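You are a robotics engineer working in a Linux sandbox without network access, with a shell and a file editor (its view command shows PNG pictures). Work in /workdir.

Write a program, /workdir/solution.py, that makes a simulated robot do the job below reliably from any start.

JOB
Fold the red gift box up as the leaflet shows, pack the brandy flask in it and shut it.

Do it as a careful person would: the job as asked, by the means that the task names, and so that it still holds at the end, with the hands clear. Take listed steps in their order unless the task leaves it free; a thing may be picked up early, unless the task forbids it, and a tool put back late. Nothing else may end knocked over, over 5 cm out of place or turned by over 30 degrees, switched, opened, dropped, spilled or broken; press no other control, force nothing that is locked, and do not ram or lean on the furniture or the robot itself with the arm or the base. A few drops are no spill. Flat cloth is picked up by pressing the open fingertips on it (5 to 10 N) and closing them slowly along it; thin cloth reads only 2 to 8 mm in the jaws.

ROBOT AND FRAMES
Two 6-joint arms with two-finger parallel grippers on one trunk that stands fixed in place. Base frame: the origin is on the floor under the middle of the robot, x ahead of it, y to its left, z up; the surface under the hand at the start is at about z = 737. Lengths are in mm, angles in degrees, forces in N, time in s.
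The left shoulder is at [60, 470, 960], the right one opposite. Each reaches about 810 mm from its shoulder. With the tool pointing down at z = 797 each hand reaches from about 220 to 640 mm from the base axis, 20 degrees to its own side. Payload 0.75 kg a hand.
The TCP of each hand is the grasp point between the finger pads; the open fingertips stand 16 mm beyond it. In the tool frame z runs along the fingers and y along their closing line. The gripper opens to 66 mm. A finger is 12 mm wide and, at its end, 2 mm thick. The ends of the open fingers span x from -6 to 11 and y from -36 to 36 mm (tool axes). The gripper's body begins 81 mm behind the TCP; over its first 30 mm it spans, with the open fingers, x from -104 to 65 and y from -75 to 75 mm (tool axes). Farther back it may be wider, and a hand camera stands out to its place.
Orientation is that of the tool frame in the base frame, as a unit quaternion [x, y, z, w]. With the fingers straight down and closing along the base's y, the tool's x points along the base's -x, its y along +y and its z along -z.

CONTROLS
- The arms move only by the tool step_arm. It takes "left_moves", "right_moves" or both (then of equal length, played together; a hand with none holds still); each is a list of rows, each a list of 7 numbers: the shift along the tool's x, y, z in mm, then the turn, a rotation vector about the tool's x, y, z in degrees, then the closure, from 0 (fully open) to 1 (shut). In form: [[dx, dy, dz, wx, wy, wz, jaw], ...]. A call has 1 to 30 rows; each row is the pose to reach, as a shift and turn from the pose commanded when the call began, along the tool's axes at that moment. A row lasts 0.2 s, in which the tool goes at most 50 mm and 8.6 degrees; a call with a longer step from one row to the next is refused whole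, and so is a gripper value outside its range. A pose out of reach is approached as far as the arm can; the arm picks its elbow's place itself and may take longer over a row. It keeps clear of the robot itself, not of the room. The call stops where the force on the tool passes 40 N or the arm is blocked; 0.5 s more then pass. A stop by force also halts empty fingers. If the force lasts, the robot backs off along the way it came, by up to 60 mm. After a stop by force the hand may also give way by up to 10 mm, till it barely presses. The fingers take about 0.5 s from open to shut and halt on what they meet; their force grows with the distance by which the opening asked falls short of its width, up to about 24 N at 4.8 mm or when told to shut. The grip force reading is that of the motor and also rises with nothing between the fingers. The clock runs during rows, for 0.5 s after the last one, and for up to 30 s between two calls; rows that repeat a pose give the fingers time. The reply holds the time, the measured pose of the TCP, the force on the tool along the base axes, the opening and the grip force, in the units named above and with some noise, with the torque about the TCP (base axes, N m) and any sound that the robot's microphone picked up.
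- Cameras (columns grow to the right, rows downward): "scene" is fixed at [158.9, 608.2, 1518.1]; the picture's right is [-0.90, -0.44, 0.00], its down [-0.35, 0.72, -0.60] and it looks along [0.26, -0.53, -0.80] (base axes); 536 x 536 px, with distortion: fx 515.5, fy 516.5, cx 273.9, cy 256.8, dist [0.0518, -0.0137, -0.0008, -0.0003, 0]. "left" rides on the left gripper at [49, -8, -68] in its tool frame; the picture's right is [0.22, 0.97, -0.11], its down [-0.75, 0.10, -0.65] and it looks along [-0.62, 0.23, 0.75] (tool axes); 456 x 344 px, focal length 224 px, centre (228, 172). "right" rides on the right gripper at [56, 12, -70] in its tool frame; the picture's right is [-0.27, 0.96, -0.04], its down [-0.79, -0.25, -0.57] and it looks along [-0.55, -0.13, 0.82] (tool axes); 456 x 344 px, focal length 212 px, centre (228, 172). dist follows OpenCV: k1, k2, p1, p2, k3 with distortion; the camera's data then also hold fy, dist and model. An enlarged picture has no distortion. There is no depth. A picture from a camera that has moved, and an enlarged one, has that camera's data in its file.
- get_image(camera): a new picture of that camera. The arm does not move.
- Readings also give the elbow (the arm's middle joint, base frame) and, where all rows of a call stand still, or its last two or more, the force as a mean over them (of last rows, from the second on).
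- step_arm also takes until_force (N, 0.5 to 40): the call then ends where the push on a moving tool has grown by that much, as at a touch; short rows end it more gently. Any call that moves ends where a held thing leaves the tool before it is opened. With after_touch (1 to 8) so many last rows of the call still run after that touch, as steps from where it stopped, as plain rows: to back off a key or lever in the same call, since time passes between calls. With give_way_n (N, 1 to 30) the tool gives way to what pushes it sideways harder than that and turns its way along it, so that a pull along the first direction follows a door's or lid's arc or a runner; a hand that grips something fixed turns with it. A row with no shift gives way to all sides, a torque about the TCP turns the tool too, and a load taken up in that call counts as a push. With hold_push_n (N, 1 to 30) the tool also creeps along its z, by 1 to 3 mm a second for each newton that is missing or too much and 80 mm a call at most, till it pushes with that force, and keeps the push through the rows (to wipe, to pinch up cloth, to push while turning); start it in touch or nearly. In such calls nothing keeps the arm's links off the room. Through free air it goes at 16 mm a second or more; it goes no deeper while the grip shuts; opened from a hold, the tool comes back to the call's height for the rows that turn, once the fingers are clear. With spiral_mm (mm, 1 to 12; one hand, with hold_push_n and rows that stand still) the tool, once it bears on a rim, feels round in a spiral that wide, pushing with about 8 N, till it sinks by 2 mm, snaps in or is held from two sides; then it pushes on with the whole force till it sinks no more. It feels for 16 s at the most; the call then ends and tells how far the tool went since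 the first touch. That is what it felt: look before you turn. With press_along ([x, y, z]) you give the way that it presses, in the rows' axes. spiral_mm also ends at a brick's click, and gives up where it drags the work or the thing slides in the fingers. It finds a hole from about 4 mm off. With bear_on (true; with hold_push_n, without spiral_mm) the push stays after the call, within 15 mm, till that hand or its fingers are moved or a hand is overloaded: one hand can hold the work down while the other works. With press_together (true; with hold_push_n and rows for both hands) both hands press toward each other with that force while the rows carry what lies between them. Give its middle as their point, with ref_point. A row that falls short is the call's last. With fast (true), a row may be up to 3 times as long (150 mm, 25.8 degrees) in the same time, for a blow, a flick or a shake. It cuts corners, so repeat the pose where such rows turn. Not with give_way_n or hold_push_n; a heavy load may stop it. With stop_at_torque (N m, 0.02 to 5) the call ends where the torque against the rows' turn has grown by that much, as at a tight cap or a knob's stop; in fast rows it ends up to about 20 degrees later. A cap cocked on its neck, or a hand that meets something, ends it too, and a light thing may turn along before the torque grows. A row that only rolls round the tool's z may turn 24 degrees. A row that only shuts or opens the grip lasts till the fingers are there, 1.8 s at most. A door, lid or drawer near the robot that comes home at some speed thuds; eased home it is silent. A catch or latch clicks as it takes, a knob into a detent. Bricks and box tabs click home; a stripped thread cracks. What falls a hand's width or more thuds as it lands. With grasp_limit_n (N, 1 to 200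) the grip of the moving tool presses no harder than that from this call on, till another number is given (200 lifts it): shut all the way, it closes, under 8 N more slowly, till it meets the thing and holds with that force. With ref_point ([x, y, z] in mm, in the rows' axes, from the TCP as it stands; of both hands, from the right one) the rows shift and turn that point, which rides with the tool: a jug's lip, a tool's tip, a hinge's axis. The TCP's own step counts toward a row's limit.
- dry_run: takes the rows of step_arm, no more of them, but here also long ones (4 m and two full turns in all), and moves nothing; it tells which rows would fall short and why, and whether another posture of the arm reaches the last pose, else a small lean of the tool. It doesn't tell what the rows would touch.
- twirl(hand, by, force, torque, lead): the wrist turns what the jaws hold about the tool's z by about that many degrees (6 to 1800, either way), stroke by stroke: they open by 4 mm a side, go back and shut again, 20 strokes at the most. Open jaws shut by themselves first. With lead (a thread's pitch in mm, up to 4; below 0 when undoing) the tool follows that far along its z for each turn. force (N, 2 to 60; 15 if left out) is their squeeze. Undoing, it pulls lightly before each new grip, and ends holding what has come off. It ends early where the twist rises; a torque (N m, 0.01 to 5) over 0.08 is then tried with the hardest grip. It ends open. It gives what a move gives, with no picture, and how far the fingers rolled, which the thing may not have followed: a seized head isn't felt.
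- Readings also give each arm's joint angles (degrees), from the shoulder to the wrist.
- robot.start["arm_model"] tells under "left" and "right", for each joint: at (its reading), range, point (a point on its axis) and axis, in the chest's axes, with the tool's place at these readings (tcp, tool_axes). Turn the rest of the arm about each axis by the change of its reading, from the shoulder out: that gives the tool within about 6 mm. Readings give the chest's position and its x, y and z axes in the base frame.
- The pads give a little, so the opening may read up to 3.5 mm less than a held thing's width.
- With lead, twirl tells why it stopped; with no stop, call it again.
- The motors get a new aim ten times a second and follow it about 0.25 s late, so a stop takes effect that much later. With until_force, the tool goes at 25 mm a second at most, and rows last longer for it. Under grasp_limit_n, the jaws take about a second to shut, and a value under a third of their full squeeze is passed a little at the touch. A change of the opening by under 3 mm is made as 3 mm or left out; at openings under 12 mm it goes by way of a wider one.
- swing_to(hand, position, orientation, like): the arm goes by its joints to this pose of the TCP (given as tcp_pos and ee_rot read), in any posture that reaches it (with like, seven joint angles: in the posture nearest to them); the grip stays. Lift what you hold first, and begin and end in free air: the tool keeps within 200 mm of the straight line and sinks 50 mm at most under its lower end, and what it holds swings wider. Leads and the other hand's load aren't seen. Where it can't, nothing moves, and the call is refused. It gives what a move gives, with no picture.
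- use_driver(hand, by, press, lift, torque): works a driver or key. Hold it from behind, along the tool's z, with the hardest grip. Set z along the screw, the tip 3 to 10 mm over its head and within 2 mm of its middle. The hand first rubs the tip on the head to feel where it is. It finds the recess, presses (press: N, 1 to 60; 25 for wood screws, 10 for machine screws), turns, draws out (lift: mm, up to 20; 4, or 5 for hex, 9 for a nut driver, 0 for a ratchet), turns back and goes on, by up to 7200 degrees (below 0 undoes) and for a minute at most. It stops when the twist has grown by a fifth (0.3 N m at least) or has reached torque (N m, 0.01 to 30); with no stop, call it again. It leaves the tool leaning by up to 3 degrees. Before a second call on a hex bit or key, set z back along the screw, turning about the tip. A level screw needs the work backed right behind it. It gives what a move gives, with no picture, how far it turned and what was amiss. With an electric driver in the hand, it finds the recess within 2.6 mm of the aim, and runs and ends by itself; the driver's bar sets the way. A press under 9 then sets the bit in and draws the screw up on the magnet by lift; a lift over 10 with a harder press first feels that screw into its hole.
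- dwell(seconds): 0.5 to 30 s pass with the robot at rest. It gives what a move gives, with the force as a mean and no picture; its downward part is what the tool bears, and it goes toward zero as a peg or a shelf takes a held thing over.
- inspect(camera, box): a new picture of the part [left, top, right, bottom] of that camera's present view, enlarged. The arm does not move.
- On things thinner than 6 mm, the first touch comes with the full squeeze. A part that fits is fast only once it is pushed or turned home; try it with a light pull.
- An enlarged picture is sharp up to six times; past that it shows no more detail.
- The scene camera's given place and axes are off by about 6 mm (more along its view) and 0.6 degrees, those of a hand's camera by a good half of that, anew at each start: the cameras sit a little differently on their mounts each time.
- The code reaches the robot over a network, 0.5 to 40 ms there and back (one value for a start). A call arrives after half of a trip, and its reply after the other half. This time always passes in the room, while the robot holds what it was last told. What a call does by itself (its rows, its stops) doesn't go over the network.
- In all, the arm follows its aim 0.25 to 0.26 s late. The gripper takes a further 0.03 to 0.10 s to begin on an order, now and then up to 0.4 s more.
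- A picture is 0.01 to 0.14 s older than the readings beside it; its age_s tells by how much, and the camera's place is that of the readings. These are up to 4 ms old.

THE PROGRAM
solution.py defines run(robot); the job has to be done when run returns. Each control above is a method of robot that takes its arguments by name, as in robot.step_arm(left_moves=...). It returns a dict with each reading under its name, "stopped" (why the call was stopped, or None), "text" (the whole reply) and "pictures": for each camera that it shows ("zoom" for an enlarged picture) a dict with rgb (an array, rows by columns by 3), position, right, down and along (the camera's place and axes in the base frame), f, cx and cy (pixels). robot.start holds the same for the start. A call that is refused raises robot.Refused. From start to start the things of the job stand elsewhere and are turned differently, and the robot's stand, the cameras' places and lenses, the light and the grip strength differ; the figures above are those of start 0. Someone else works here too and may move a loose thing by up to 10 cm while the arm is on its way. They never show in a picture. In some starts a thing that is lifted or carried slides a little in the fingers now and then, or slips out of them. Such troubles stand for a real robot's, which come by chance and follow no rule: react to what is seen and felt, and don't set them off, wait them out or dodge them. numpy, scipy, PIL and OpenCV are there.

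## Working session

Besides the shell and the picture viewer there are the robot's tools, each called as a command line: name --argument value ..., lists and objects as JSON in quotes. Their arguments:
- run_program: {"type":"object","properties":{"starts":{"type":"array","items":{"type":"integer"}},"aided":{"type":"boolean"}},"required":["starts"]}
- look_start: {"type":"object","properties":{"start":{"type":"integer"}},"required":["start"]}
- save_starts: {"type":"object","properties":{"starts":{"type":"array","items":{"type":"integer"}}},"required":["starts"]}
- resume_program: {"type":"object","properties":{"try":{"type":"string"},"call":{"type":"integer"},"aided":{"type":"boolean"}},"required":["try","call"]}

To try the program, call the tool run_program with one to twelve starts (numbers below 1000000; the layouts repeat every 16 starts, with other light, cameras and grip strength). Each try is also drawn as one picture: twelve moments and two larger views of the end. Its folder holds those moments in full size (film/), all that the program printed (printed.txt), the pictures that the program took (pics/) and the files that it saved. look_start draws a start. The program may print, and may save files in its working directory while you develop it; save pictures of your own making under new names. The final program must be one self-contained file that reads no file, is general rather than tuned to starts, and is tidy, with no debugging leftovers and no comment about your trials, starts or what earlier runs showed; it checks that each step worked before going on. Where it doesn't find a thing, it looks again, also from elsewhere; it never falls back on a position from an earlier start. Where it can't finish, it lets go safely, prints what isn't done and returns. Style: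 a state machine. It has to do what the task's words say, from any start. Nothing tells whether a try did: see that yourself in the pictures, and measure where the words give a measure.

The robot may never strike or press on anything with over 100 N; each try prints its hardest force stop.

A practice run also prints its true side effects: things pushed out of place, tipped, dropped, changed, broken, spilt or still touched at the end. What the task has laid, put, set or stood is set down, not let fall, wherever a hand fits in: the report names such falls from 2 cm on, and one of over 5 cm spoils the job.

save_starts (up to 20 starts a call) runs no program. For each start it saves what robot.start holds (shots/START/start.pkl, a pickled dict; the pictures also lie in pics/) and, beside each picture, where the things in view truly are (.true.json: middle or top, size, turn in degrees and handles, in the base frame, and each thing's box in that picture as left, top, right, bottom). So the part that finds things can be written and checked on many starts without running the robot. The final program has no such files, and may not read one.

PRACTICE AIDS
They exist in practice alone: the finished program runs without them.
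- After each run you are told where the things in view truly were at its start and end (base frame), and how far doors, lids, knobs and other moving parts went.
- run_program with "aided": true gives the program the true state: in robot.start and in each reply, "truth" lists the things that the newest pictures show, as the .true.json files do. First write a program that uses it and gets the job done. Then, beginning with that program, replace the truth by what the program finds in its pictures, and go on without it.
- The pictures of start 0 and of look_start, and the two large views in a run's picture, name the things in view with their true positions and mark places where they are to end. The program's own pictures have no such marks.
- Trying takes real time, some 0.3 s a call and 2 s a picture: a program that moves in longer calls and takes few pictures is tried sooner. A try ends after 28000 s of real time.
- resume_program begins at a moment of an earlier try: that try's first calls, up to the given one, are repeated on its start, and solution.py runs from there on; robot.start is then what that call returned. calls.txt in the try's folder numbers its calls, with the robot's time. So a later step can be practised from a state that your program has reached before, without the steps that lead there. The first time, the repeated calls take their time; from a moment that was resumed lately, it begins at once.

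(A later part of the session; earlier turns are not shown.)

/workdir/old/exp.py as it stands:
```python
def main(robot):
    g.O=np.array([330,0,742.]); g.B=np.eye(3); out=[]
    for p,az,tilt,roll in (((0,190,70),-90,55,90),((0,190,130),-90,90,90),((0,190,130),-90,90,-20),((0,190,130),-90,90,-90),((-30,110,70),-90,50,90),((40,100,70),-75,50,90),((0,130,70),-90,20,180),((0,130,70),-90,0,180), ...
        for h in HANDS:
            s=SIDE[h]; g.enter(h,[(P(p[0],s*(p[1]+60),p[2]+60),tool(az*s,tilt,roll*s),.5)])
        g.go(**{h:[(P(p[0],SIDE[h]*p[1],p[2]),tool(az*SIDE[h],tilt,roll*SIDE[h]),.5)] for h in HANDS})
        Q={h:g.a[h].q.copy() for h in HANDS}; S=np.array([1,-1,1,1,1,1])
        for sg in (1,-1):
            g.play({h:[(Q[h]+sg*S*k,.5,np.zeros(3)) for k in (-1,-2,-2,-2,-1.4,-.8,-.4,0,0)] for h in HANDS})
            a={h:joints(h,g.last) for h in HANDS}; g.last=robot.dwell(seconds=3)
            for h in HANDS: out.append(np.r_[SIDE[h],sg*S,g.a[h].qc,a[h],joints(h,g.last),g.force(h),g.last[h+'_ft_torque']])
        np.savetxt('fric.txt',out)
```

```bash
cd /workdir && cat src/e_job.py
```

```text
# ---------------------------------------------------------------- the job

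GRIP_X = 25.          # where along the side flaps the hands take the blank
SET_TIME = 6.         # how long a crease is held so that it keeps its fold


def lower_finger(axes, gap):
    """From the lower fingertip to the point between the fingertips."""
    return axes[:, 1] * np.sign(axes[2, 1]) * gap / 2


def between(first, second, like):
    """The point, axes and gap that put the two fingertips at these places, with axes near the given ones."""
    across = (second - first) / norm(second - first) * np.sign((second - first) @ like[:, 1])
    flat = np.cross(across, like[:, 2])
    flat /= norm(flat)
    return (first + second) / 2, np.column_stack([flat, across, np.cross(flat, across)]), min(norm(second - first), OPEN)


def from_side(tilt):
    """The tool pointing in from its own side, with one finger over the other."""
    return tool(-90, tilt, 90)


class Job:
    def __init__(self, robot):
        self.rig = Rig(robot)
        self.box = None

    # ------------------------------------------------------------ small moves

    def go(self, hand, ways, step=10):
        self.rig.go(hand, [self.box.way(hand, *way) for way in ways], step)

    def go_both(self, ways, step=10):
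        self.rig.move(step, **{hand: [self.box.way(hand, *way) for way in ways] for hand in HANDS})

    def ready(self, hand, axes, gap, point=(0, 230, 130)):
        self.rig.travel(**{hand: self.box.way(hand, point, axes, gap)})

    def withdraw(self, hand, *shifts, gap=None):
        """Stop pushing, then back away by each shift in turn."""
        aim = self.rig.aim(hand)
        tips = self.rig.now(hand).tip + np.cumsum([(0, 0, 0), *shifts], 0) @ self.box.side_axes(hand).T
        self.rig.go(hand, [Way(tip, aim.axes, aim.gap if gap is None else gap) for tip in tips], 15)

    def lower_tip(self, hand):
        now = self.rig.now(hand)
        return self.box.local(hand, now.tip - lower_finger(now.axes, now.gap))

    def press_down(self, hand, x, y):
        axes = tool(-90, 45, 0)
        self.ready(hand, axes, 60, (x, y + 80, 110))
        self.go(hand, [((x, y, 18), axes, 60)], 15)
        self.go(hand, [((x, y, 7), axes, 60), ((x, y, 7), axes, 60, (0, 0, -20))], 4)

    def spatula(self, reach, height, tilt=55, inward=0., upward=0.):
        """The open hand with its lower fingertip `reach` beyond the crease of the flat inner wall."""
        l, _, h = self.box.halves
        axes = from_side(tilt)
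        return [GRIP_X, l + h + 4 + reach, height] + lower_finger(axes, OPEN), axes, OPEN, (0, -inward, upward)

    def flap_grip(self, angle, gap=0., lift=0.):
        """The hand on the inner wall of a side flap that is bent up by the angle."""
        l, _, h = self.box.halves
        axes = from_side(90 - angle)
        point = [GRIP_X, l + (h + 4) * cos(angle / 5) + 16 * cos(angle),
                 CARD / 2 + (h + 4) * sin(angle / 5) + 16 * sin(angle) + lift]
        return point + lower_finger(axes, max(gap - CARD, 0)), axes, gap

    def rolled_grip(self, roll, height):
        l, _, h = self.box.halves
        return (GRIP_X, l + h + 20, height), ry(roll) @ from_side(90), 0

    def scoop(self, hand):
        """Bend a side flap's end up by its edge until the lower finger slides under it."""
        edge = self.box.size[2]

        def arc(angle, along, across=0., radius=edge):
            return self.spatula(radius * cos(angle), 1 + radius * sin(angle), 55,
                                along * cos(angle) + across * sin(angle), across * cos(angle) - along * sin(angle))

        point, axes, gap, _ = self.spatula(edge + 10, 100)
        self.ready(hand, axes, gap, point)
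        self.go(hand, [self.spatula(edge + 8, 12)], 12)
        self.rig.settle(hand)
        for bend in (32, 32, 40, 40, None):
            self.go(hand, [self.spatula(edge + 6, 1), self.spatula(edge + 6, 1, upward=-2),
                           self.spatula(edge, 1, inward=4, upward=-1), self.spatula(edge - 3, 1, inward=4)], 3)
            if self.lower_tip(hand)[1] < self.box.halves[0] + 2 * edge - 4:
                return
            if bend:
                self.go(hand, [arc(a, 8, min(2.5, a / 6)) for a in np.linspace(0, bend, 9)] + [arc(bend, 8, 2)] * 4, 4)
                self.go(hand, [arc(bend, 0), arc(bend, 0, 0, edge + 10), self.spatula(edge + 8, 8)], 6)
        raise Trouble(f'the {hand} hand did not get under the side flap')

    def pinch_flap(self, hand):
        self.go(hand, [self.spatula(30, 3), self.spatula(18, 6, 52), self.flap_grip(42, OPEN)], 4)
        self.go(hand, [self.flap_grip(42, gap) for gap in (50, 35, 20, 8, 0, 0, 0)])

    def flap_release(self):
        edge = self.box.size[2]
        return ([self.flap_grip(42, gap) for gap in (12, 25, 40, 55, OPEN)]
                + [self.spatula(25, 5, 48), self.spatula(edge + 15, 5, 48), self.spatula(edge + 25, 80, 48)])

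    def slide_blank(self, hand, x, y, yaw):
        start = np.r_[self.box.origin[:2], self.box.yaw]
        places = [self.box.moved(*place) for place in np.linspace(start, [x, y, yaw], 8)]
        self.rig.go(hand, [place.way(hand, *self.flap_grip(42, lift=6)) for place in places], 12)
        self.box = places[-1]
        self.go(hand, [self.flap_grip(42)] + self.flap_release())

    def wall_grip(self, angle, gap=0., lift=0., press=0.):
        """The hand astride the front wall, which stands at the angle."""
        l, w, h = self.box.halves
        lean = ry(angle - 90)
        return [-w, l - 54, CARD / 2 + lift] + lean @ [0, 0, h - 30], lean @ tool(-90, 30, 180), gap, (0, 0, -press)

    def take_front_wall(self, hand):
        angle = np.clip(self.box.angles['front'], 85, 90)
        point, axes, _, _ = self.wall_grip(angle)
        point = point + [-.5 * self.box.size[2] * sin(angle - self.box.angles['front']), 0, 0]
        self.ready(hand, axes, OPEN, point + [0, 130, 130])
        self.go(hand, [(point + [0, 30, 70], axes, OPEN), (point + [-8, 0, 35], axes, OPEN), (point, axes, OPEN)], 15)
        self.rig.grip(hand, 55, 45, 35, 25, 15, 0, 0)
        self.go(hand, [self.wall_grip(angle)], 5)

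    def leave_front_wall(self, hand):
        self.withdraw(hand)
        self.rig.grip(hand, 12, 20, 20)
        self.withdraw(hand, (0, 10, 50), (-25, 100, 70))

    def wipe_ear(self, hand, end):
        """Fold the front (end -1) or back (end 1) ear far in, so that it springs back to a right angle."""
        l, w, _ = self.box.halves
        axes = tool(-97 if end < 0 else -73, 50, 90)

        def at(angle, push=0., out=0., up=0.):
            point = [end * (w - 32 * sin(angle) + 7 * cos(angle)), l - 3.1 + 32 * cos(angle) + 3 * sin(angle) + out, 16 + up]
            return point, axes, 0, (-end * push * cos(angle), -push * sin(angle), 0)

        self.ready(hand, axes, 0)
        self.go(hand, [at(-22, 0, 50, 40), at(-22)], 15)
        self.go(hand, [at(a, 1.2) for a in np.linspace(-10, 145 if end < 0 else 160, 17)], 6)
        self.rig.wait(SET_TIME)
        self.note('held')
        self.go(hand, [at(a) for a in range(150, 59, -15)] + [at(60, 0, 70, 70)], 8)

    def on_lid(self, lid, point):
        """A point given as (behind the lid, Y, from the lid's hinge), with the lid at that angle."""
        _, w, h = self.box.halves
        return [w, 0, h + CARD / 2] + ry(-lid) @ point

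    def on_tuck(self, lid, tuck, point):
        return self.on_lid(lid, [0, 0, self.box.size[1] - 2.7] + ry(-tuck) @ point)

    def tuck_grip(self, lid, tuck, gap=0., push=0., out=0.):
        axes = ry(-lid - tuck) @ tool(-90, 65, 0)
        point = self.on_tuck(lid, tuck, [0, self.box.halves[0] - 34, 22])
        return point - out * axes[:, 2], axes, gap, ry(-lid) @ [push, 0, 0]

    def take_tuck(self, hand, gap):
        angles = self.box.angles.get('lid', 0), self.box.angles.get('tuck', 0)
        point, axes, _, _ = self.tuck_grip(*angles, out=100)
        self.ready(hand, axes, gap, point)
        self.go(hand, [self.tuck_grip(*angles, gap)])
        self.rig.grip(hand, 30, 15, 0, 0)
        self.note('pinched')

    def leave_tuck(self, hand, lid, tuck):
        self.go(hand, [self.tuck_grip(lid, tuck)], 6)
        self.rig.grip(hand, 12, 16, 16)
        self.go(hand, [self.tuck_grip(lid, tuck, 16, out=100)])

    def fold_tuck(self, hand):
        """Take the tuck by its corner, bend the lid back out of the flask's way and roll the tuck over."""
        self.take_tuck(hand, 45)
        self.go(hand, [self.tuck_grip(-a, 1.2 * a, push=3.5) for a in range(10, 61, 10)]
                + [self.tuck_grip(-60, a, push=4) for a in (90, 107, 124)], 6)
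        self.rig.wait(SET_TIME)
        self.note('tuck')
        self.go(hand, [self.tuck_grip(-60, 100, push=2), self.tuck_grip(-50, 80, push=1)], 6)
        self.leave_tuck(hand, -35, 72)

    def twist_wing(self, hand):
        """Pinch a wing and turn it round its crease, which puts no load on the lid's hinge."""
        l, lid = self.box.halves[0], self.box.angles['lid']

        def at(angle, gap=0., out=0.):
            axes = ry(-lid) @ rz(angle) @ tool(-90, 56, 180)
            return self.on_lid(lid, [0, l - 10.8, 52] + rz(angle) @ [0, 19, 0]) - out * axes[:, 2], axes, gap

        point, axes, gap = at(0, 40, 100)
        self.ready(hand, axes, gap, point)
        self.go(hand, [at(0, 40)])
        self.rig.grip(hand, 30, 15, 0, 0)
        self.go(hand, [at(a) for a in np.linspace(0, 104, 14)])
        self.rig.wait(SET_TIME)
        self.note('twisted')
        self.go(hand, [at(a) for a in (90, 75, 58)])
        self.rig.grip(hand, 12, 16, 16)
        self.go(hand, [at(58, 16, 60), at(30, 16, 60), at(0, 16, 60)])

    def guide_wings(self):
        """Press both wings in and tip the lid forward until they are between the side walls.

        The left hand's spare finger pushes the lid from behind; the right one's bears on the tuck and holds the box down.
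        """
        l, w, h = self.box.halves

        def ways(lid, out, inward):
            behind, above = ry(-lid) @ tool(-120, 70, 0), ry(-lid) @ tool(-90, 56, 90) @ ry(.3 * lid)
            fork = self.on_lid(lid, [-9, l - 19 + out, 1.4 * w - lid / 8])
            prong = self.on_lid(lid, [7 - .6 * h, l - 27, 2 * w - 21 + lid / 20]) - 1.2 * out * above[:, 2]
            return {'left': self.box.way('left', fork, behind, 28, ry(-lid) @ [-.4 * inward, -inward, 0]),
                    'right': self.box.way('right', prong, above, 50, ry(-lid) @ [0, -inward, -inward])}

        def planted(lid):
            lower = np.r_[self.on_lid(62, [-21, l - 8, 1.4 * w - 7])[:2], h + 6]
            upper = self.on_lid(lid, [3, l - 25, 1.4 * w - 7])
            return self.box.way('left', *between(lower, upper, ry(-60) @ tool(-120, 70, 0)), (0, 0, -7))

        def go(step, *stages):
            self.rig.move(step, **{hand: [ways(*stage)[hand] for stage in stages] for hand in HANDS})

        start = self.box.angles['lid']
        self.rig.travel(**ways(start, 85, 0))
        go(10, (start, 35, 0))
        self.rig.settle(*HANDS)
        go(3, (start, 20, 0), (start + 3, 10, 1), (start + 14, 0, 2))
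        self.note('in')
        for a in (-5, 12, 28, 42, 54):
            self.rig.settle(*HANDS)
            go(3, (a - 7, 0, 2), (a, 0, 2))
            self.note(f'g{a}')
            if a == 28: self.snap('28')
        self.rig.move(3, left=[planted(64), planted(70), planted(77)],
                      right=[ways(56, out, 0)['right'] for out in (8, 24, 45)])
        self.withdraw('right', (0, 40, 30))
        self.rig.settle('left')
        self.rig.wait(SET_TIME)
        self.snap('guided')
        self.withdraw('left', (10, 8, 20), (5, 70, 50))

    def back_up(self, hand):
        """Stand the closed fingers behind the middle of the back wall, so that the box cannot slide away."""
        l, w, _ = self.box.halves
        axes = tool(-115, 49, 90)
        spot = np.array([w + 9, 30, 2])
        self.ready(hand, axes, 0, spot + [20, l + 50, 70])
        self.go(hand, [(spot + [10, 10, 14], axes, 0)], 15)
        self.rig.settle(hand)
        self.go(hand, [(spot + [0, 0, 5], axes, 0), (spot, axes, 0, (0, 0, -9))], 3)

    def lid_fork(self, front, rear, push=(0, 0, 0), y=40, lean=32):
        """The hand over the lid, given by its two fingertips."""
        across = rear - front
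        axes = ry(-atan2(across[2], across[0])) @ tool(-90, lean, 180)
        return (front + rear) / 2 + [0, y, 0] - 6 * axes[:, 0], axes, norm(across), push

    def shut_lid(self, hand):
        """Slide the fork over the fold between lid and tuck, and carry it down until the tuck is behind the front wall."""
        length, radius = self.box.size[1] - 2.7, self.box.size[2] - 19

        def astride(lid, along=0., down=0., out=0.):
            tips = (self.on_tuck(lid, 116, [1.5, 0, radius]), self.on_lid(lid, [2.5, 0, length - radius]))
            return self.lid_fork(*(tips + ry(-lid) @ [out / 10, 0, out]), ry(-lid) @ [-down, 0, -along], -25)

        def pressing(lid, push):
            rear = self.on_lid(lid, [2.5, 0, length - radius])
            return self.lid_fork(rear + [-50, 0, -4], rear, (0, 0, -push), -25)

        start = self.box.angles['lid']
        self.go(hand, [astride(start, out=60)], 15)
        self.rig.settle(hand)
        self.go(hand, [astride(start, out=24), astride(start, 3, out=16), astride(start, 4.5)], 3)
        self.note('a')
        self.rig.settle(hand)
        self.snap('b',(50,0,120))
        for a in (58,64,70,76):
            self.go(hand, [astride(a-5, 4, 2.2),astride(a, 4, 2.2)], 5)
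            self.note(f'w{a}')
            if a > 50: self.rig.settle(hand)
        self.snap('in',(0,0,60))
        self.go(hand, [pressing(76, 3)], 3)
        self.snap('rel',(0,0,60))
        self.go(hand, [pressing(90, 5)], 3)
        self.note('90')
        self.go(hand, [pressing(90, 14)], 3)
        self.note('14N')
        self.rig.wait(SET_TIME)
        self.withdraw(hand, (-5, 10, 40), (0, 120, 60))

    def fork(self, inner, outer, push=(0, 0), x=-10):
        """The hand over a side wall, given by its two fingertips as (beyond the wall, height)."""
        l = self.box.halves[0]
        inner, outer = np.array(inner, float), np.array(outer, float)
        across, middle = outer - inner, (outer + inner) / 2
        tilt = atan2(-across[1], across[0])
        axes = ry(-20 + .45 * tilt) @ tool(-90, tilt, 90)
        return (x, l + middle[0], middle[1]), axes, norm(across), (0, *push)

    def raise_side(self, hand):
        """Stand the side flap up, then fold it like a knee so that the crease at the wall's top keeps a deep set."""
        l, _, h = self.box.halves

        def at(y, z, push=(0, 0), gap=OPEN):
            axes = tool(-90 + min(10, z / 3), 55, 90)
            return [-18, l + y, z] + lower_finger(axes, gap), axes, gap, (0, *push)

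        def arc(angle):
            return at(32 * cos(angle) + 1.5 * sin(angle), 2 + 32 * sin(angle), (-3 * sin(angle), 3 * cos(angle)))

        def edge(y, z, push):
            return at(y * h - 17, z * h - 2, push, 40)

        point, axes, gap, _ = at(2 * h + 20, 90)
        self.ready(hand, axes, gap, point)
        self.go(hand, [at(2 * h + 14, 10)], 15)
        self.go(hand, [at(2 * h + 10, 2, (0, -1)), at(h + 20, 2), at(34, 2, (-1, 0))]
                + [arc(a) for a in (15, 30, 45, 60)], 5)
        self.go(hand, [at(18, h + 5, (-2, 0)), at(0, h + 28, (-2, 0)), at(-30, h + 22, (-2, -1)), at(-h, h + 14, (-1, -2)),
                       edge(-1.04, 1.3, (-1, -2)), edge(-.45, 1.38, (0, -2.5)), edge(0, 1.33, (.5, -3)),
                       edge(.33, 1, (1, -4)), edge(.27, .78, (1.5, -5))], 5)
        self.rig.wait(SET_TIME)
        self.note('knee')
        self.go(hand, [edge(.2, 1.3, (0, 0)), at(0, 2 * h), at(h + 45, 2 * h - 10), at(h + 45, 10), at(h + 20, 3), at(34, 3)], 8)
        self.go(hand, [arc(a) for a in (15, 30, 45, 60)] + [at(10, h - 12, (-2.5, .5)), at(3, h - 10, (-2.5, 0))], 5)
        self.note('raised')

    def roll_side(self, hand):
        """Roll the inner wall over the ears, the outer finger keeping the outer wall upright."""
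        h = self.box.size[2]
        self.go(hand, [self.fork((-49, h + 30), (3, h - 10), (-2.5, 0)), self.fork((-35, h + 12), (3, h - 10), (-2, 0))], 5)
        self.go(hand, [self.fork((-33, h + 2), (5, h - 14), (0, -2)), self.fork((-33, h - 15), (5, h - 25), (1, -3)),
                       self.fork((-30, h - 32), (5, h - 34), (1, -3))], 5)
        self.snap('k5',(0,90*SIDE[hand],90),150)

    def latch_side(self, hand):
        """Knead the double wall until its tab drops into the slot."""
        h = self.box.size[2]

        def clamp(sway=0., press=0.):
            return self.fork((sway - 3.01, h - 34), (sway - 3, h - 34), (0, -press))

        self.rig.grip(hand, 30, 24, 18, *[12] * 10, 0, 0, 0)
        self.go(hand, [clamp(0, 3)], 3)
        for _ in range(2):
            self.note('shut')
            self.rig.grip(hand, 12, 12, 16, 16, 20, 20, 26, 26, 0, 0, 0, 0)
            self.go(hand, [clamp(sway, 20) for sway in (8, -8, 8, -8, 0)] + [clamp()], 5)
        self.note('rocked')
        self.rig.grip(hand, 12, 12, 16, 16, 20, 20, 30, 30)
        self.note('open')
        self.withdraw(hand, (-15, 0, 50), (-10, 30, 30))

    def press_home(self, hand):
        l, _, h = self.box.halves
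        axes = ry(-8) @ tool(-90, 3, 0)
        self.ready(hand, axes, 40, (-20, l + 70, h + 90))
        self.go(hand, [((-8, l - 6, h + 15), axes, 40)], 15)
        self.rig.settle(hand)
        self.go(hand, [((-8, l - 6, h + 5), axes, 40), ((-8, l - 6, h + 5), axes, 40, (0, 0, -24))], 4)
        self.snap('home',(0,90*SIDE[hand],90),150)
        self.withdraw(hand, (0, 0, 25), (-10, 70, 60))
```

```bash
cd /workdir && cat dev.py exp.py mk.py
```

```text
# ---- development hooks
QUIET=("ear","inner","outer","top","front","back")
import pickle, base64, traceback
np.set_printoptions(precision=1,suppress=True,linewidth=200)
LOG=open('log.txt','w')
def log(*a): print(*a,file=LOG,flush=True)
TRUTH={'front wall':'front','back wall':'back','lid':'lid','tuck flap':'tuck'}
for _h in HANDS: TRUTH.update({f'{_h} {a}':f'{_h} {b}' for a,b in (('front ear','front ear'),('back ear','back ear'),('lid wing','wing'),('outer wall','outer'),('wall top','top'),('inner wall','inner'))})
def _project(c,P):
    d=np.atleast_2d(P)-c['position']; z=d@c['along']
    return np.column_stack([c['cx']+c['f']*(d@c['right'])/z,c['cy']+c['f']*(d@c['down'])/z])
class Counting:
    def __init__(s,r,n=0): s.r=r; s.n=n; s.start=r.start; s.Refused=r.Refused
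    def __getattr__(s,k):
        def f(**a):
            s.n+=1; rep=getattr(s.r,k)(**a)
            ex=[l[:170] for l in rep['text'].split('\n') if l and not l.startswith(('left_','right_','chest','time','left joints','right joints'))]
            if ex and k not in('get_image','inspect'): log('  TEXT',s.n,ex)
            return rep
        return f
class Dev(Job):
    shots=[]
    def truth(s):
        T={t['name'].replace('red gift box','').strip():t for t in s.rig.reading.get('truth',[])}
        return T,{TRUTH[n]:t['now'] for n,t in T.items() if n in TRUTH}
    def sync(s):
        T,A=s.truth(); s.box.angles.update(A)
        if '' in T: s.box=s.box.moved(*T['']['centre'][:2],T['']['yaw']+90)
    def note(s,tag):
        T,A=s.truth(); b=T.get('',{}); ab=lambda n:''.join(w[0] for w in n.split()) if ' ' in n else n
        log(tag,'|',' '.join(f"{ab(n)}={a:.0f}" for n,a in sorted(A.items()) if abs(a)>1.5 and not(abs(a-90)<8 and n.endswith(QUIET))),'| box',*[int(v) for v in b.get('centre',[])],b and int(b['yaw']+90),b.get('tilt'),
            '|',*[h[0]+" "+",".join(f"{v:.0f}" for v in (s.rig.now(h).tip-s.rig.aim(h).tip)@s.box.side_axes(h))+f" g{s.rig.gap(h):.0f}" for h in HANDS])
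    def snap(s,tag,P=(0,0,50),r=170,cam=None):
        if cam: im=s.rig.call('get_image',camera=cam)['pictures'][cam]['rgb']
        else:
            P=s.box.origin+rz(s.box.yaw)@P; u=_project(s.cam,P)[0]; k=r*s.cam['f']/norm(P-s.cam['position'])
            im=s.rig.call('inspect',camera='scene',box=[int(max(0,u[0]-k)),int(max(0,u[1]-k*.8)),int(min(536,u[0]+k)),int(min(536,u[1]+k*.8))])['pictures']['zoom']['rgb']
        k=400/im.shape[1]; im=cv2.resize(im[...,::-1],None,fx=k,fy=k,interpolation=cv2.INTER_AREA)[:320]; o=np.zeros((320,400,3),'uint8'); o[:im.shape[0],:im.shape[1]]=(255*(im/255)**.8)
        cv2.putText(o,tag,(4,16),0,.55,(255,0,0),2); s.shots.append(o); s.note(tag)
        S=s.shots+[o*0]*(-len(s.shots)%4); cv2.imwrite('sheet.png',np.vstack([np.hstack(S[i:i+4]) for i in range(0,len(S),4)]))
    def mark(s,name):
        d={k:v for k,v in s.__dict__.items() if k not in('rig','box')}
        pickle.dump((s.rig.robot.n,d,s.box.__dict__,{h:a.__dict__ for h,a in s.rig.arms.items()}),open(f'mark_{name}.pkl','wb')); log('MARK',name,s.rig.robot.n)
    def begin(s):
        s.cam={k:v for k,v in s.rig.robot.start['pictures']['scene'].items() if k!='rgb'}; a=s.rig.arms
        a['left'].offsets[:]=[1.05,-.37,.15,-2.95,1.16,-3.55]; a['left'].shift[:]=[3.5,1,-1.9]
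        a['right'].offsets[:]=[-2.22,-.08,-.05,6.37,.85,-4.6]; a['right'].shift[:]=[.7,-4.5,.4]
        s.box=Box([386,-28,742],-14.1,(188,98,45.2))
        for h in HANDS: s.rig.swing(h,np.array([-SIDE[h]*15,-15,105,0,90,0.]))
def run(robot):
    j=Dev(Counting(robot)); steps=STEPS
    if RESUME:
        j.rig.robot.n,d,b,arms=pickle.loads(base64.b64decode(RESUME[1])); j.__dict__.update(d); j.box=Box(**b)
        for h in HANDS: j.rig.arms[h].__dict__.update(arms[h])
        steps=steps[[f.__name__ for f in steps].index(RESUME[0])+1:]
    else: j.begin()
    try:
        for f in steps: f(j); j.mark(f.__name__)
    except Exception: log([l.strip()[-60:] for l in traceback.format_exc().split(chr(10)) if ", in " in l][1:4],traceback.format_exc().split(chr(10))[-2])
def flask(j,p,yaw,q,yaw2):
    h='right'; T=lambda p,y,dz,g:Way(np.array(p)+UP*dz,tool(wrap(y,180),0,180),g)
    j.rig.travel(right=T(p,yaw,80,66)); j.rig.go(h,[T(p,yaw,25,66)]); j.rig.settle(h); j.rig.go(h,[T(p,yaw,-8,66)]+[T(p,yaw,-8,0)]*5+[T(p,yaw,40,0),T(q,yaw2,40,0),T(q,yaw2,-7,0)]+[T(q,yaw2,-7,66)]*4+[T(q,yaw2,100,66)],15)
def park(j): flask(j,[417,-240,755],-163,[500,-330,755],17)
def carry(j):
    j.press_down('right',GRIP_X,0); j.scoop('left'); j.pinch_flap('left'); j.note('pinch'); j.withdraw('right',(0,80,100)); j.slide_blank('left',335,0,0); j.sync(); j.note('carried')
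def grips(j):
    j.ready('right',from_side(55),OPEN)
    j.press_down('left',GRIP_X,0); j.scoop('right'); j.pinch_flap('right'); j.withdraw('left',(0,80,100)); j.sync()
    H=j.box.size[2]; j.ready('left',from_side(55),OPEN); j.go('left',[j.spatula(H+15,40),j.spatula(H+10,4)]); j.pinch_flap('left'); j.note('both')
def walls(j):
    R=lambda *a:j.go_both([j.rolled_grip(*x) for x in a],12)
    j.go_both([j.flap_grip(42*(1-t),lift=100*t) for t in np.linspace(.1,1,10)],12); j.note('up')
    R((0,100),(-20,100),(-45,100),(-60,88),(-70,82),(-80,76)); j.rig.wait(5); j.note('front')
    R((-75,110),(-45,110),(0,100),(30,118),(60,118),(90,118),(120,118),(150,100),(176,92)); j.note('176'); R((186,92)); j.note('186'); R((197,92)); j.note('197'); j.rig.wait(8); j.snap('back')
    R((176,92),(150,100),(120,118),(60,118),(0,100))
    j.go_both([j.flap_grip(42*(1-t),lift=100*t) for t in np.linspace(1,0,11)],12); j.go_both(j.flap_release()); j.snap('down'); j.box.angles['front']=46; j.sync()
def hold1(j):
    h='right'; j.take_front_wall(h); j.note('taken')
    j.go(h,[j.wall_grip(a,press=3) for a in (80,90,100,108)]); j.rig.wait(4); j.note('108'); j.go(h,[j.wall_grip(94,press=3),j.wall_grip(94,press=10)]); j.snap('hold'); j.sync()
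def ears1(j):
    j.wipe_ear('left',-1); j.note('fe'); j.sync(); j.wipe_ear('left',1); j.snap('ears'); j.sync()
STEPS=[park,carry,grips,walls,hold1,ears1]
def raise1(j): j.raise_side('left'); j.sync()
def roll1(j): j.roll_side('left')
def knead(j): pass
def more(j): pass
def home1(j):
    j.withdraw('left',(-15,0,50),(-10,30,30)); j.press_home('left'); j.note('pressed'); j.sync()
def swap(j):
    j.go('right',[j.wall_grip(90)]); j.rig.grip('right',12,20,30,40); j.withdraw('right',(0,25,50),(-10,100,70)); j.snap('free'); j.sync()
    h='left'; j.take_front_wall(h); j.go(h,[j.wall_grip(92,press=3),j.wall_grip(92,press=10)]); j.snap('hold'); j.sync()
def ears2(j):
    j.wipe_ear('right',-1); j.note('fe'); j.sync(); j.wipe_ear('right',1); j.snap('ears'); j.sync()
def side2(j):
    j.raise_side('right'); j.sync(); j.roll_side('right'); j.latch_side('right'); j.sync(); j.press_home('right'); j.note('pressed')
def tuck(j):
    j.sync(); j.go('left',[j.wall_grip(90,press=15)]); j.fold_tuck('right'); j.snap('open'); j.box.angles['lid']=-35
def wing1(j):
    j.sync(); j.twist_wing('right'); j.snap('wing')
def wing2(j):
    j.leave_front_wall('left'); j.note('left'); j.sync()
    h='right'; j.take_front_wall(h); j.go(h,[j.wall_grip(90,press=15)]); j.sync(); j.note('hold'); j.twist_wing('left'); j.snap('wing')
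def lidback(j):
    j.sync(); j.leave_front_wall('right'); j.snap('open'); j.sync()
def pack(j):
    h='right'; T=lambda p,y,dz,g,t=0:Way(np.array(p)+UP*dz,tool(y,t,180),g,UP*2*(g==0 and dz>0))
    p=[501,-333,755]; q=j.box.origin+rz(j.box.yaw)@[2,0,15.5]; y=j.box.yaw+90
    j.rig.travel(right=T([400,-330,755],18,150,66,20)); j.rig.go(h,[T(p,18,30,66,20)]); j.rig.settle(h); j.rig.go(h,[T(p,18,0,66,20)]); j.rig.grip(h,50,40,0,0); j.note('grip')
    j.rig.go(h,[T(p,18,80,0,20),T([330,-250,755],y,110,0,20),T(q+[-35,-120,0],y,110,0,20),T(q+[-25,0,0],y,80,0,20),T(q+[-8,0,0],y,52,0,20)],15); j.note('over')
    j.rig.go(h,[T(q,y,0,0,20)],6); j.note('in'); j.rig.grip(h,57,58,58); j.note('open'); j.rig.go(h,[T(q+[-8,0,0],y,55,58,20),T(q+[-40,-30,0],y,100,58,20),T(q+[-40,-200,0],y,130,58,20)]); j.snap('out'); j.sync()
def lidup(j):
    j.box.angles.setdefault('tuck',82); j.steady('right'); j.note('steady'); j.raise_lid('left'); j.snap('up',(30,0,90)); j.box.angles['lid']=10; j.sync()
def guide(j):
    j.withdraw('left',(0,70,0)); j.sync(); j.guide_wings(); j.snap('g'); j.box.angles['lid']=45; j.sync(); assert j.box.angles['lid']>38
def shut(j):
    j.back_up('right'); j.note('backed'); j.ready('left',tool(-90,22,180),30,(-40,120,170)); j.sync(); j.shut_lid('left'); j.note('left'); j.withdraw('right',(15,15,20),(10,150,80)); j.snap('shut'); j.rig.wait(30); j.note('30s')
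STEPS+=[raise1,roll1,knead,more,home1,swap,ears2,side2,tuck,wing1,wing2,lidback,pack,guide,shut]
def latch(j):
    j.sync(); h='left'; L=j.box.size[1]-2.7; ax=tool(-90,15,180)
    at=lambda a,p,up=0:(j.on_lid(a,[3,0,L-12])+[0,0,up],ax,0,(0,0,-p))
    j.ready(h,ax,0,at(45,0,50)[0]); j.rig.settle(h); j.go(h,[at(45,0,10)]+[at(a,3) for a in (45,55,65,75)],4); j.note('75')
    for p in (3,8,14,20,26):
        j.go(h,[at(90,p)],3); j.note(f'{p}N')
    j.snap('pressed'); j.rig.wait(6); j.withdraw(h,(0,0,60),(0,150,30)); j.snap('left'); j.rig.wait(30); j.note('30s')
"""python mk.py            -> final build
python mk.py dev [RUNDIR mark] -> with dev.py + exp.py, optionally resuming after a mark"""
import sys,glob,base64,pickle
s=''.join(open(f).read() for f in sorted(glob.glob('src/*.py')))
if len(sys.argv)>1:
    r=None
    if len(sys.argv)>2:
        d=glob.glob(f'runs/{sys.argv[2]}*')[0]; b=open(f'{d}/mark_{sys.argv[3]}.pkl','rb').read(); r=(sys.argv[3],base64.b64encode(b).decode()); print('resume',d,'call',pickle.loads(b)[0])
    s+=open('dev.py').read()+open('exp.py').read()+f'RESUME={r!r}\n'
open('solution.py','w').write(s.rstrip()+'\n')
```

```bash
cd /workdir; cat fake.py design.py show.sh; cat vis0.py; ls; ls runs | tail -8; ls shots | tr '\n' ' '
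```

```text
"""offline dry run of a dev solution.py: checks reach, beam, table, hand-hand clearance and the hand's body against the box (angles from FAKE in exp.py)"""
import runpy,pickle,os
G=runpy.run_path('solution.py',run_name='x')['run'].__globals__; globals().update({k:v for k,v in G.items() if k[:2]!='__'})
class Fake:
    class Refused(Exception): pass
    def __init__(s): s.start=pickle.load(open('/workdir/shots/1/start.pkl','rb'))
    def any(s,**k): return {'text':'time','stopped':None,'truth':[],'pictures':{**s.start['pictures'],'zoom':s.start['pictures']['scene']}}
    inspect=dwell=get_image=step_arm=swing_to=any
Rig.joints=lambda g,h:g.arms[h].target if g.arms[h].target is not None else np.array([-SIDE[h]*15,-15,105,0,90,0.])
Rig.gap=lambda g,h:max(2,g.arms[h].gap)
Job.lower_tip=lambda j,h:np.zeros(3)
play=Rig.play
def checked(g,paths):
    worst={}; up=lambda k,v:worst.__setitem__(k,min(worst.get(k,1e9),v))
    for i in range(max(map(len,paths.values()))):
        A={}
        for h in HANDS:
            q,gap=paths[h][i][:2] if h in paths else (g.arms[h].target,g.arms[h].gap); A[h]=(*g.arms[h].pose(q),gap); P=hand_points(*A[h])
            up(h[0]+'table',P[:225,2].min()-742); up(h[0]+'beam',beam_distance(P)); up(h[0]+'q4',q[4]-4); up(h[0]+'reach',535-norm(chain(h,q)[2][3]-shoulder(h)))
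        up('hands',min(hand_distance(*A[a],hand_points(*A[b])) for a,b in (HANDS,HANDS[::-1])))
    bad={k:round(v) for k,v in worst.items() if v<8}
    if bad: log('!!',bad)
    play(g,paths)
Rig.play=checked; Dev.note=lambda j,t:log(t); Dev.mark=lambda j,t:log('#'+t)
os.chdir('/tmp'); run(Fake()); print(' ; '.join(open('/workdir/log.txt').read().split('\n')))
"""offline helper: clearance of hands against the box and each other. path(l,w,h) yields ({hand:(point,axes,gap)},angles,touch)"""
import itertools
for f in ('a_kin','b_model','c_motion'): exec(open(f'src/{f}.py').read())
np.set_printoptions(precision=0,suppress=True,linewidth=200)
def cloud(dims):
    N=cut_net(*dims); C={}
    for n,pn in N.items():
        p=np.array(pn.outline,'float32'); lo,hi=p.min(0),p.max(0)
        G=[(x,y) for x in np.arange(lo[0],hi[0],12) for y in np.arange(lo[1],hi[1],12) if cv2.pointPolygonTest(p,(float(x),float(y)),False)>0]
        G+=[a+(b-a)*t for a,b in zip(p,np.roll(p,-1,0)) for t in np.arange(0,1,6/max(6,np.linalg.norm(b-a)))]
        C[n]=np.c_[np.array(G),np.zeros(len(G))]
    return N,C
DIMS=[(176,111,54),(194,93,45)]; CL={d:cloud(d) for d in DIMS}
def check(path,O=(355,0,742),dims=DIMS):
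    out={}
    def up(k,v): out[k]=min(out.get(k,99),v)
    for d in dims:
        N,C=CL[d]; B=Box(O,0,d)
        for hands,ang,touch in path(*B.halves):
            T=fold_net(N,ang); W={h:B.way(h,*w[:3])[:3] for h,w in hands.items()}
            for h,(p,R,gap) in W.items():
                m,r=hand_blocks(gap)
                for n in C:
                    if n=='base': continue
                    P=C[n]@T[n][0].T+T[n][1]+O; D=np.abs(((P-p)@R)[:,None]-m)-r
                    D=(np.linalg.norm(np.maximum(D,0),axis=2)+np.minimum(D.max(2),0)).min(0)
                    if any(t in n for t in touch): D=np.r_[D[:5],D[11:]+8]
                    up(h[0]+':'+n,D.min())
                Hp=hand_points(p,R,gap); up(h[0]+':table',Hp[:225,2].min()-O[2]-3); up('beam',beam_distance(Hp))
                up(h[0]+':reach',(515-np.linalg.norm(p-R[:,2]*216-shoulder(h)))/2); q=inverse(h,p-R[:,2]*16,R)
                up(h[0]+':q',-99 if q is None else min(q[4]-6,(q-JOINT_MIN).min(),(JOINT_MAX-q).min()-4))
            if len(W)>1: up('hands',min(hand_distance(*W[a],hand_points(*W[b])) for a,b in (HANDS,HANDS[::-1])))
    return out
def best(make,*grids,n=6):
    res=[]
    for a in itertools.product(*grids):
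        o=check(make(*a)); k=sorted(o,key=o.get)[:3]; res.append((-o[k[0]],a,[(x,round(o[x])) for x in k]))
    for r in sorted(res)[:n]: print(r[1:])
def side(h,o=90,t=90,i=90): return {h+' outer':o,h+' top':t,h+' inner':i,h+' front ear':90,h+' back ear':90}
rm -f dbg/sheet.png; d=$(ls -d runs/* | tail -1); echo $d; cat $d/log.txt | tail -${1:-60}; cp $d/sheet.png dbg/sheet.png 2>/dev/null
from kin import *
from scipy.ndimage import map_coordinates
def half_outline(L,W,H):
    l,w=L/2,W/2; e=l-3.1; el=w-4.2; o=l+H; i=o+6.7+H-2.7
    d=w+H; ld=W-2.7; g=l-10.8; gw=H-9.8; t=l-15.8; te=d+ld+H-6
    ear=[(w+3.8,e),(w+3.8,e+el-3.5),(w+7.8,e+el),(w+0.63*H,e+el),(w+H-3.4,e+el/2),(w+H-1.8,e)]
    P=[(-d+11,0),(-d+9.5,5.5),(-d+5.5,9.8),(-d,11.5),(-d,e)]+[(-x,y) for x,y in ear[::-1]]
    side=[(w+.5,e),(w+1.6,l+6),(w+1.6,o),(w-2.4,o),(w-5.8,i)]
    P+=[(-x,y) for x,y in side]+side[::-1]+ear+[(d,e),(d+1,g),(d+3.3,g)]
    P+=[(d+3.3+a*ld,g+b*gw) for a,b in ((.012,.16),(.047,.35),(.11,.51),(.195,.68),(.42,1),(.755,1))]+[(d+ld-6.5,g),(d+ld,g),(d+ld+1,t)]
    P+=[(te-22+22*np.sin(a),t-22+22*np.cos(a)) for a in np.radians([0,22,45,68,90])]+[(te,0)]
    return np.array(P)
def outline(L,W,H):
    P=half_outline(L,W,H); return np.vstack([P,(P*[1,-1])[-2:0:-1]])
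_n=np.linalg.norm(np.roll(outline(185,102,50),-1,0)-outline(185,102,50),axis=1)
IDX=np.concatenate([[i]*int(n//7) for i,n in enumerate(_n)]).astype(int)
FR=np.concatenate([(np.arange(int(n//7))+.5)/max(1,int(n//7)) for n in _n])
def samples(L,W,H):
    P=outline(L,W,H); D=np.roll(P,-1,0)-P; S=P[IDX]+D[IDX]*FR[:,None]; T=D[IDX]/np.linalg.norm(D[IDX],axis=1)[:,None]
    return np.c_[S,0*FR],np.c_[T,0*FR]
def redness(rgb):
    f=cv2.GaussianBlur(rgb.astype('float32'),(0,0),0.7)
    return (f[...,0]-f[...,1])/(f[...,0]+f[...,1]+20),f
def edges(c,f,P,T,N,rad):
    """find the red->table edge along the normals"""
    u=project(c,P); t=project(c,P+T)-u; t/=np.linalg.norm(t,axis=1)[:,None]; n=t[:,::-1]*[1,-1]
    n*=np.sign(((project(c,P+N)-u)*n).sum(1))[:,None]
    k=np.arange(-rad-3,rad+3.1,.5); pts=u[:,None]+n[:,None]*k[None,:,None]
    v=np.stack([map_coordinates(f[...,i],[pts[...,1],pts[...,0]],order=1,cval=0) for i in range(2)],-1)
    r=(v[...,0]-v[...,1])/(v[...,0]+v[...,1]+20); g=v[...,1]
    sc=(g[:,7:-5]-g[:,5:-7])*((r[:,:-12]>.25)&(r[:,12:]<.2)&(g[:,12:]>g[:,:-12]*1.3))
    j=sc.argmax(1); good=(sc.max(1)>4)&((P-c['position'])@c['along']>20)
    jj=np.clip(j,1,sc.shape[1]-2); ar=np.arange(len(j)); gr=g[:,7:-5]-g[:,5:-7]
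    a,b,cc=gr[ar,jj-1],gr[ar,jj],gr[ar,jj+1]; off=np.clip(.5*(a-cc)/np.minimum(a-2*b+cc,-1e-6),-1,1)
    return u+n*(k[jj+6]+.5*off)[:,None],n,good
def moved(c,x,about):
    R=Rot.from_rotvec(x[3:6],degrees=True).as_matrix(); d=dict(c)
    d['position']=about+R@(c['position']-about)+x[:3]
    for k in('right','down','along'): d[k]=R@c[k]
    return d
def fit_cam(c,B,dims,about,rads=(30,20,12,6,3,3),free=False):
    f=redness(c['rgb'])[1]; x=np.r_[np.zeros(6),dims]
    def geo(x):
        S,T=samples(*x[6:9]); R=rz(B[3]); return S@R.T+B[:3],T@R.T,(T@rz(90).T)@R.T
    for rad in rads:
        e,n,g=edges(moved(c,x,about),f,*geo(x),rad)
        res=lambda x:np.r_[((project(moved(c,x,about),geo(x)[0][g])-e[g])*n[g]).sum(1),x[:3]/20,x[3:6]/10,(x[6:]-dims)*(.01 if free else 100)]
        r=least_squares(res,x,loss='cauchy',f_scale=rad/4); x=r.x
    return x,g.sum(),np.median(np.abs(r.fun[:-9])),geo(x)[0],np.sqrt(np.diag(np.linalg.inv(r.jac.T@r.jac)))[:6]*.7
data.txt
dbg
design.py
dev.py
exp.py
fake.py
fric.txt
kin.py
log.txt
mk.py
model.py
old
pics
runs
sheet.png
shots
show.sh
solution.py
src
start0
t3.py
t4.py
t9.py
vis0.py
057_start1
058_start1
059_start1
060_start1
061_start1
062_start1
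063_start1
064_start1
0 1 10 11 12 13 14 15 16 17 18 19 2 22 23 28 3 33 38 4 44 49 5 6 65 7 8 9 
```

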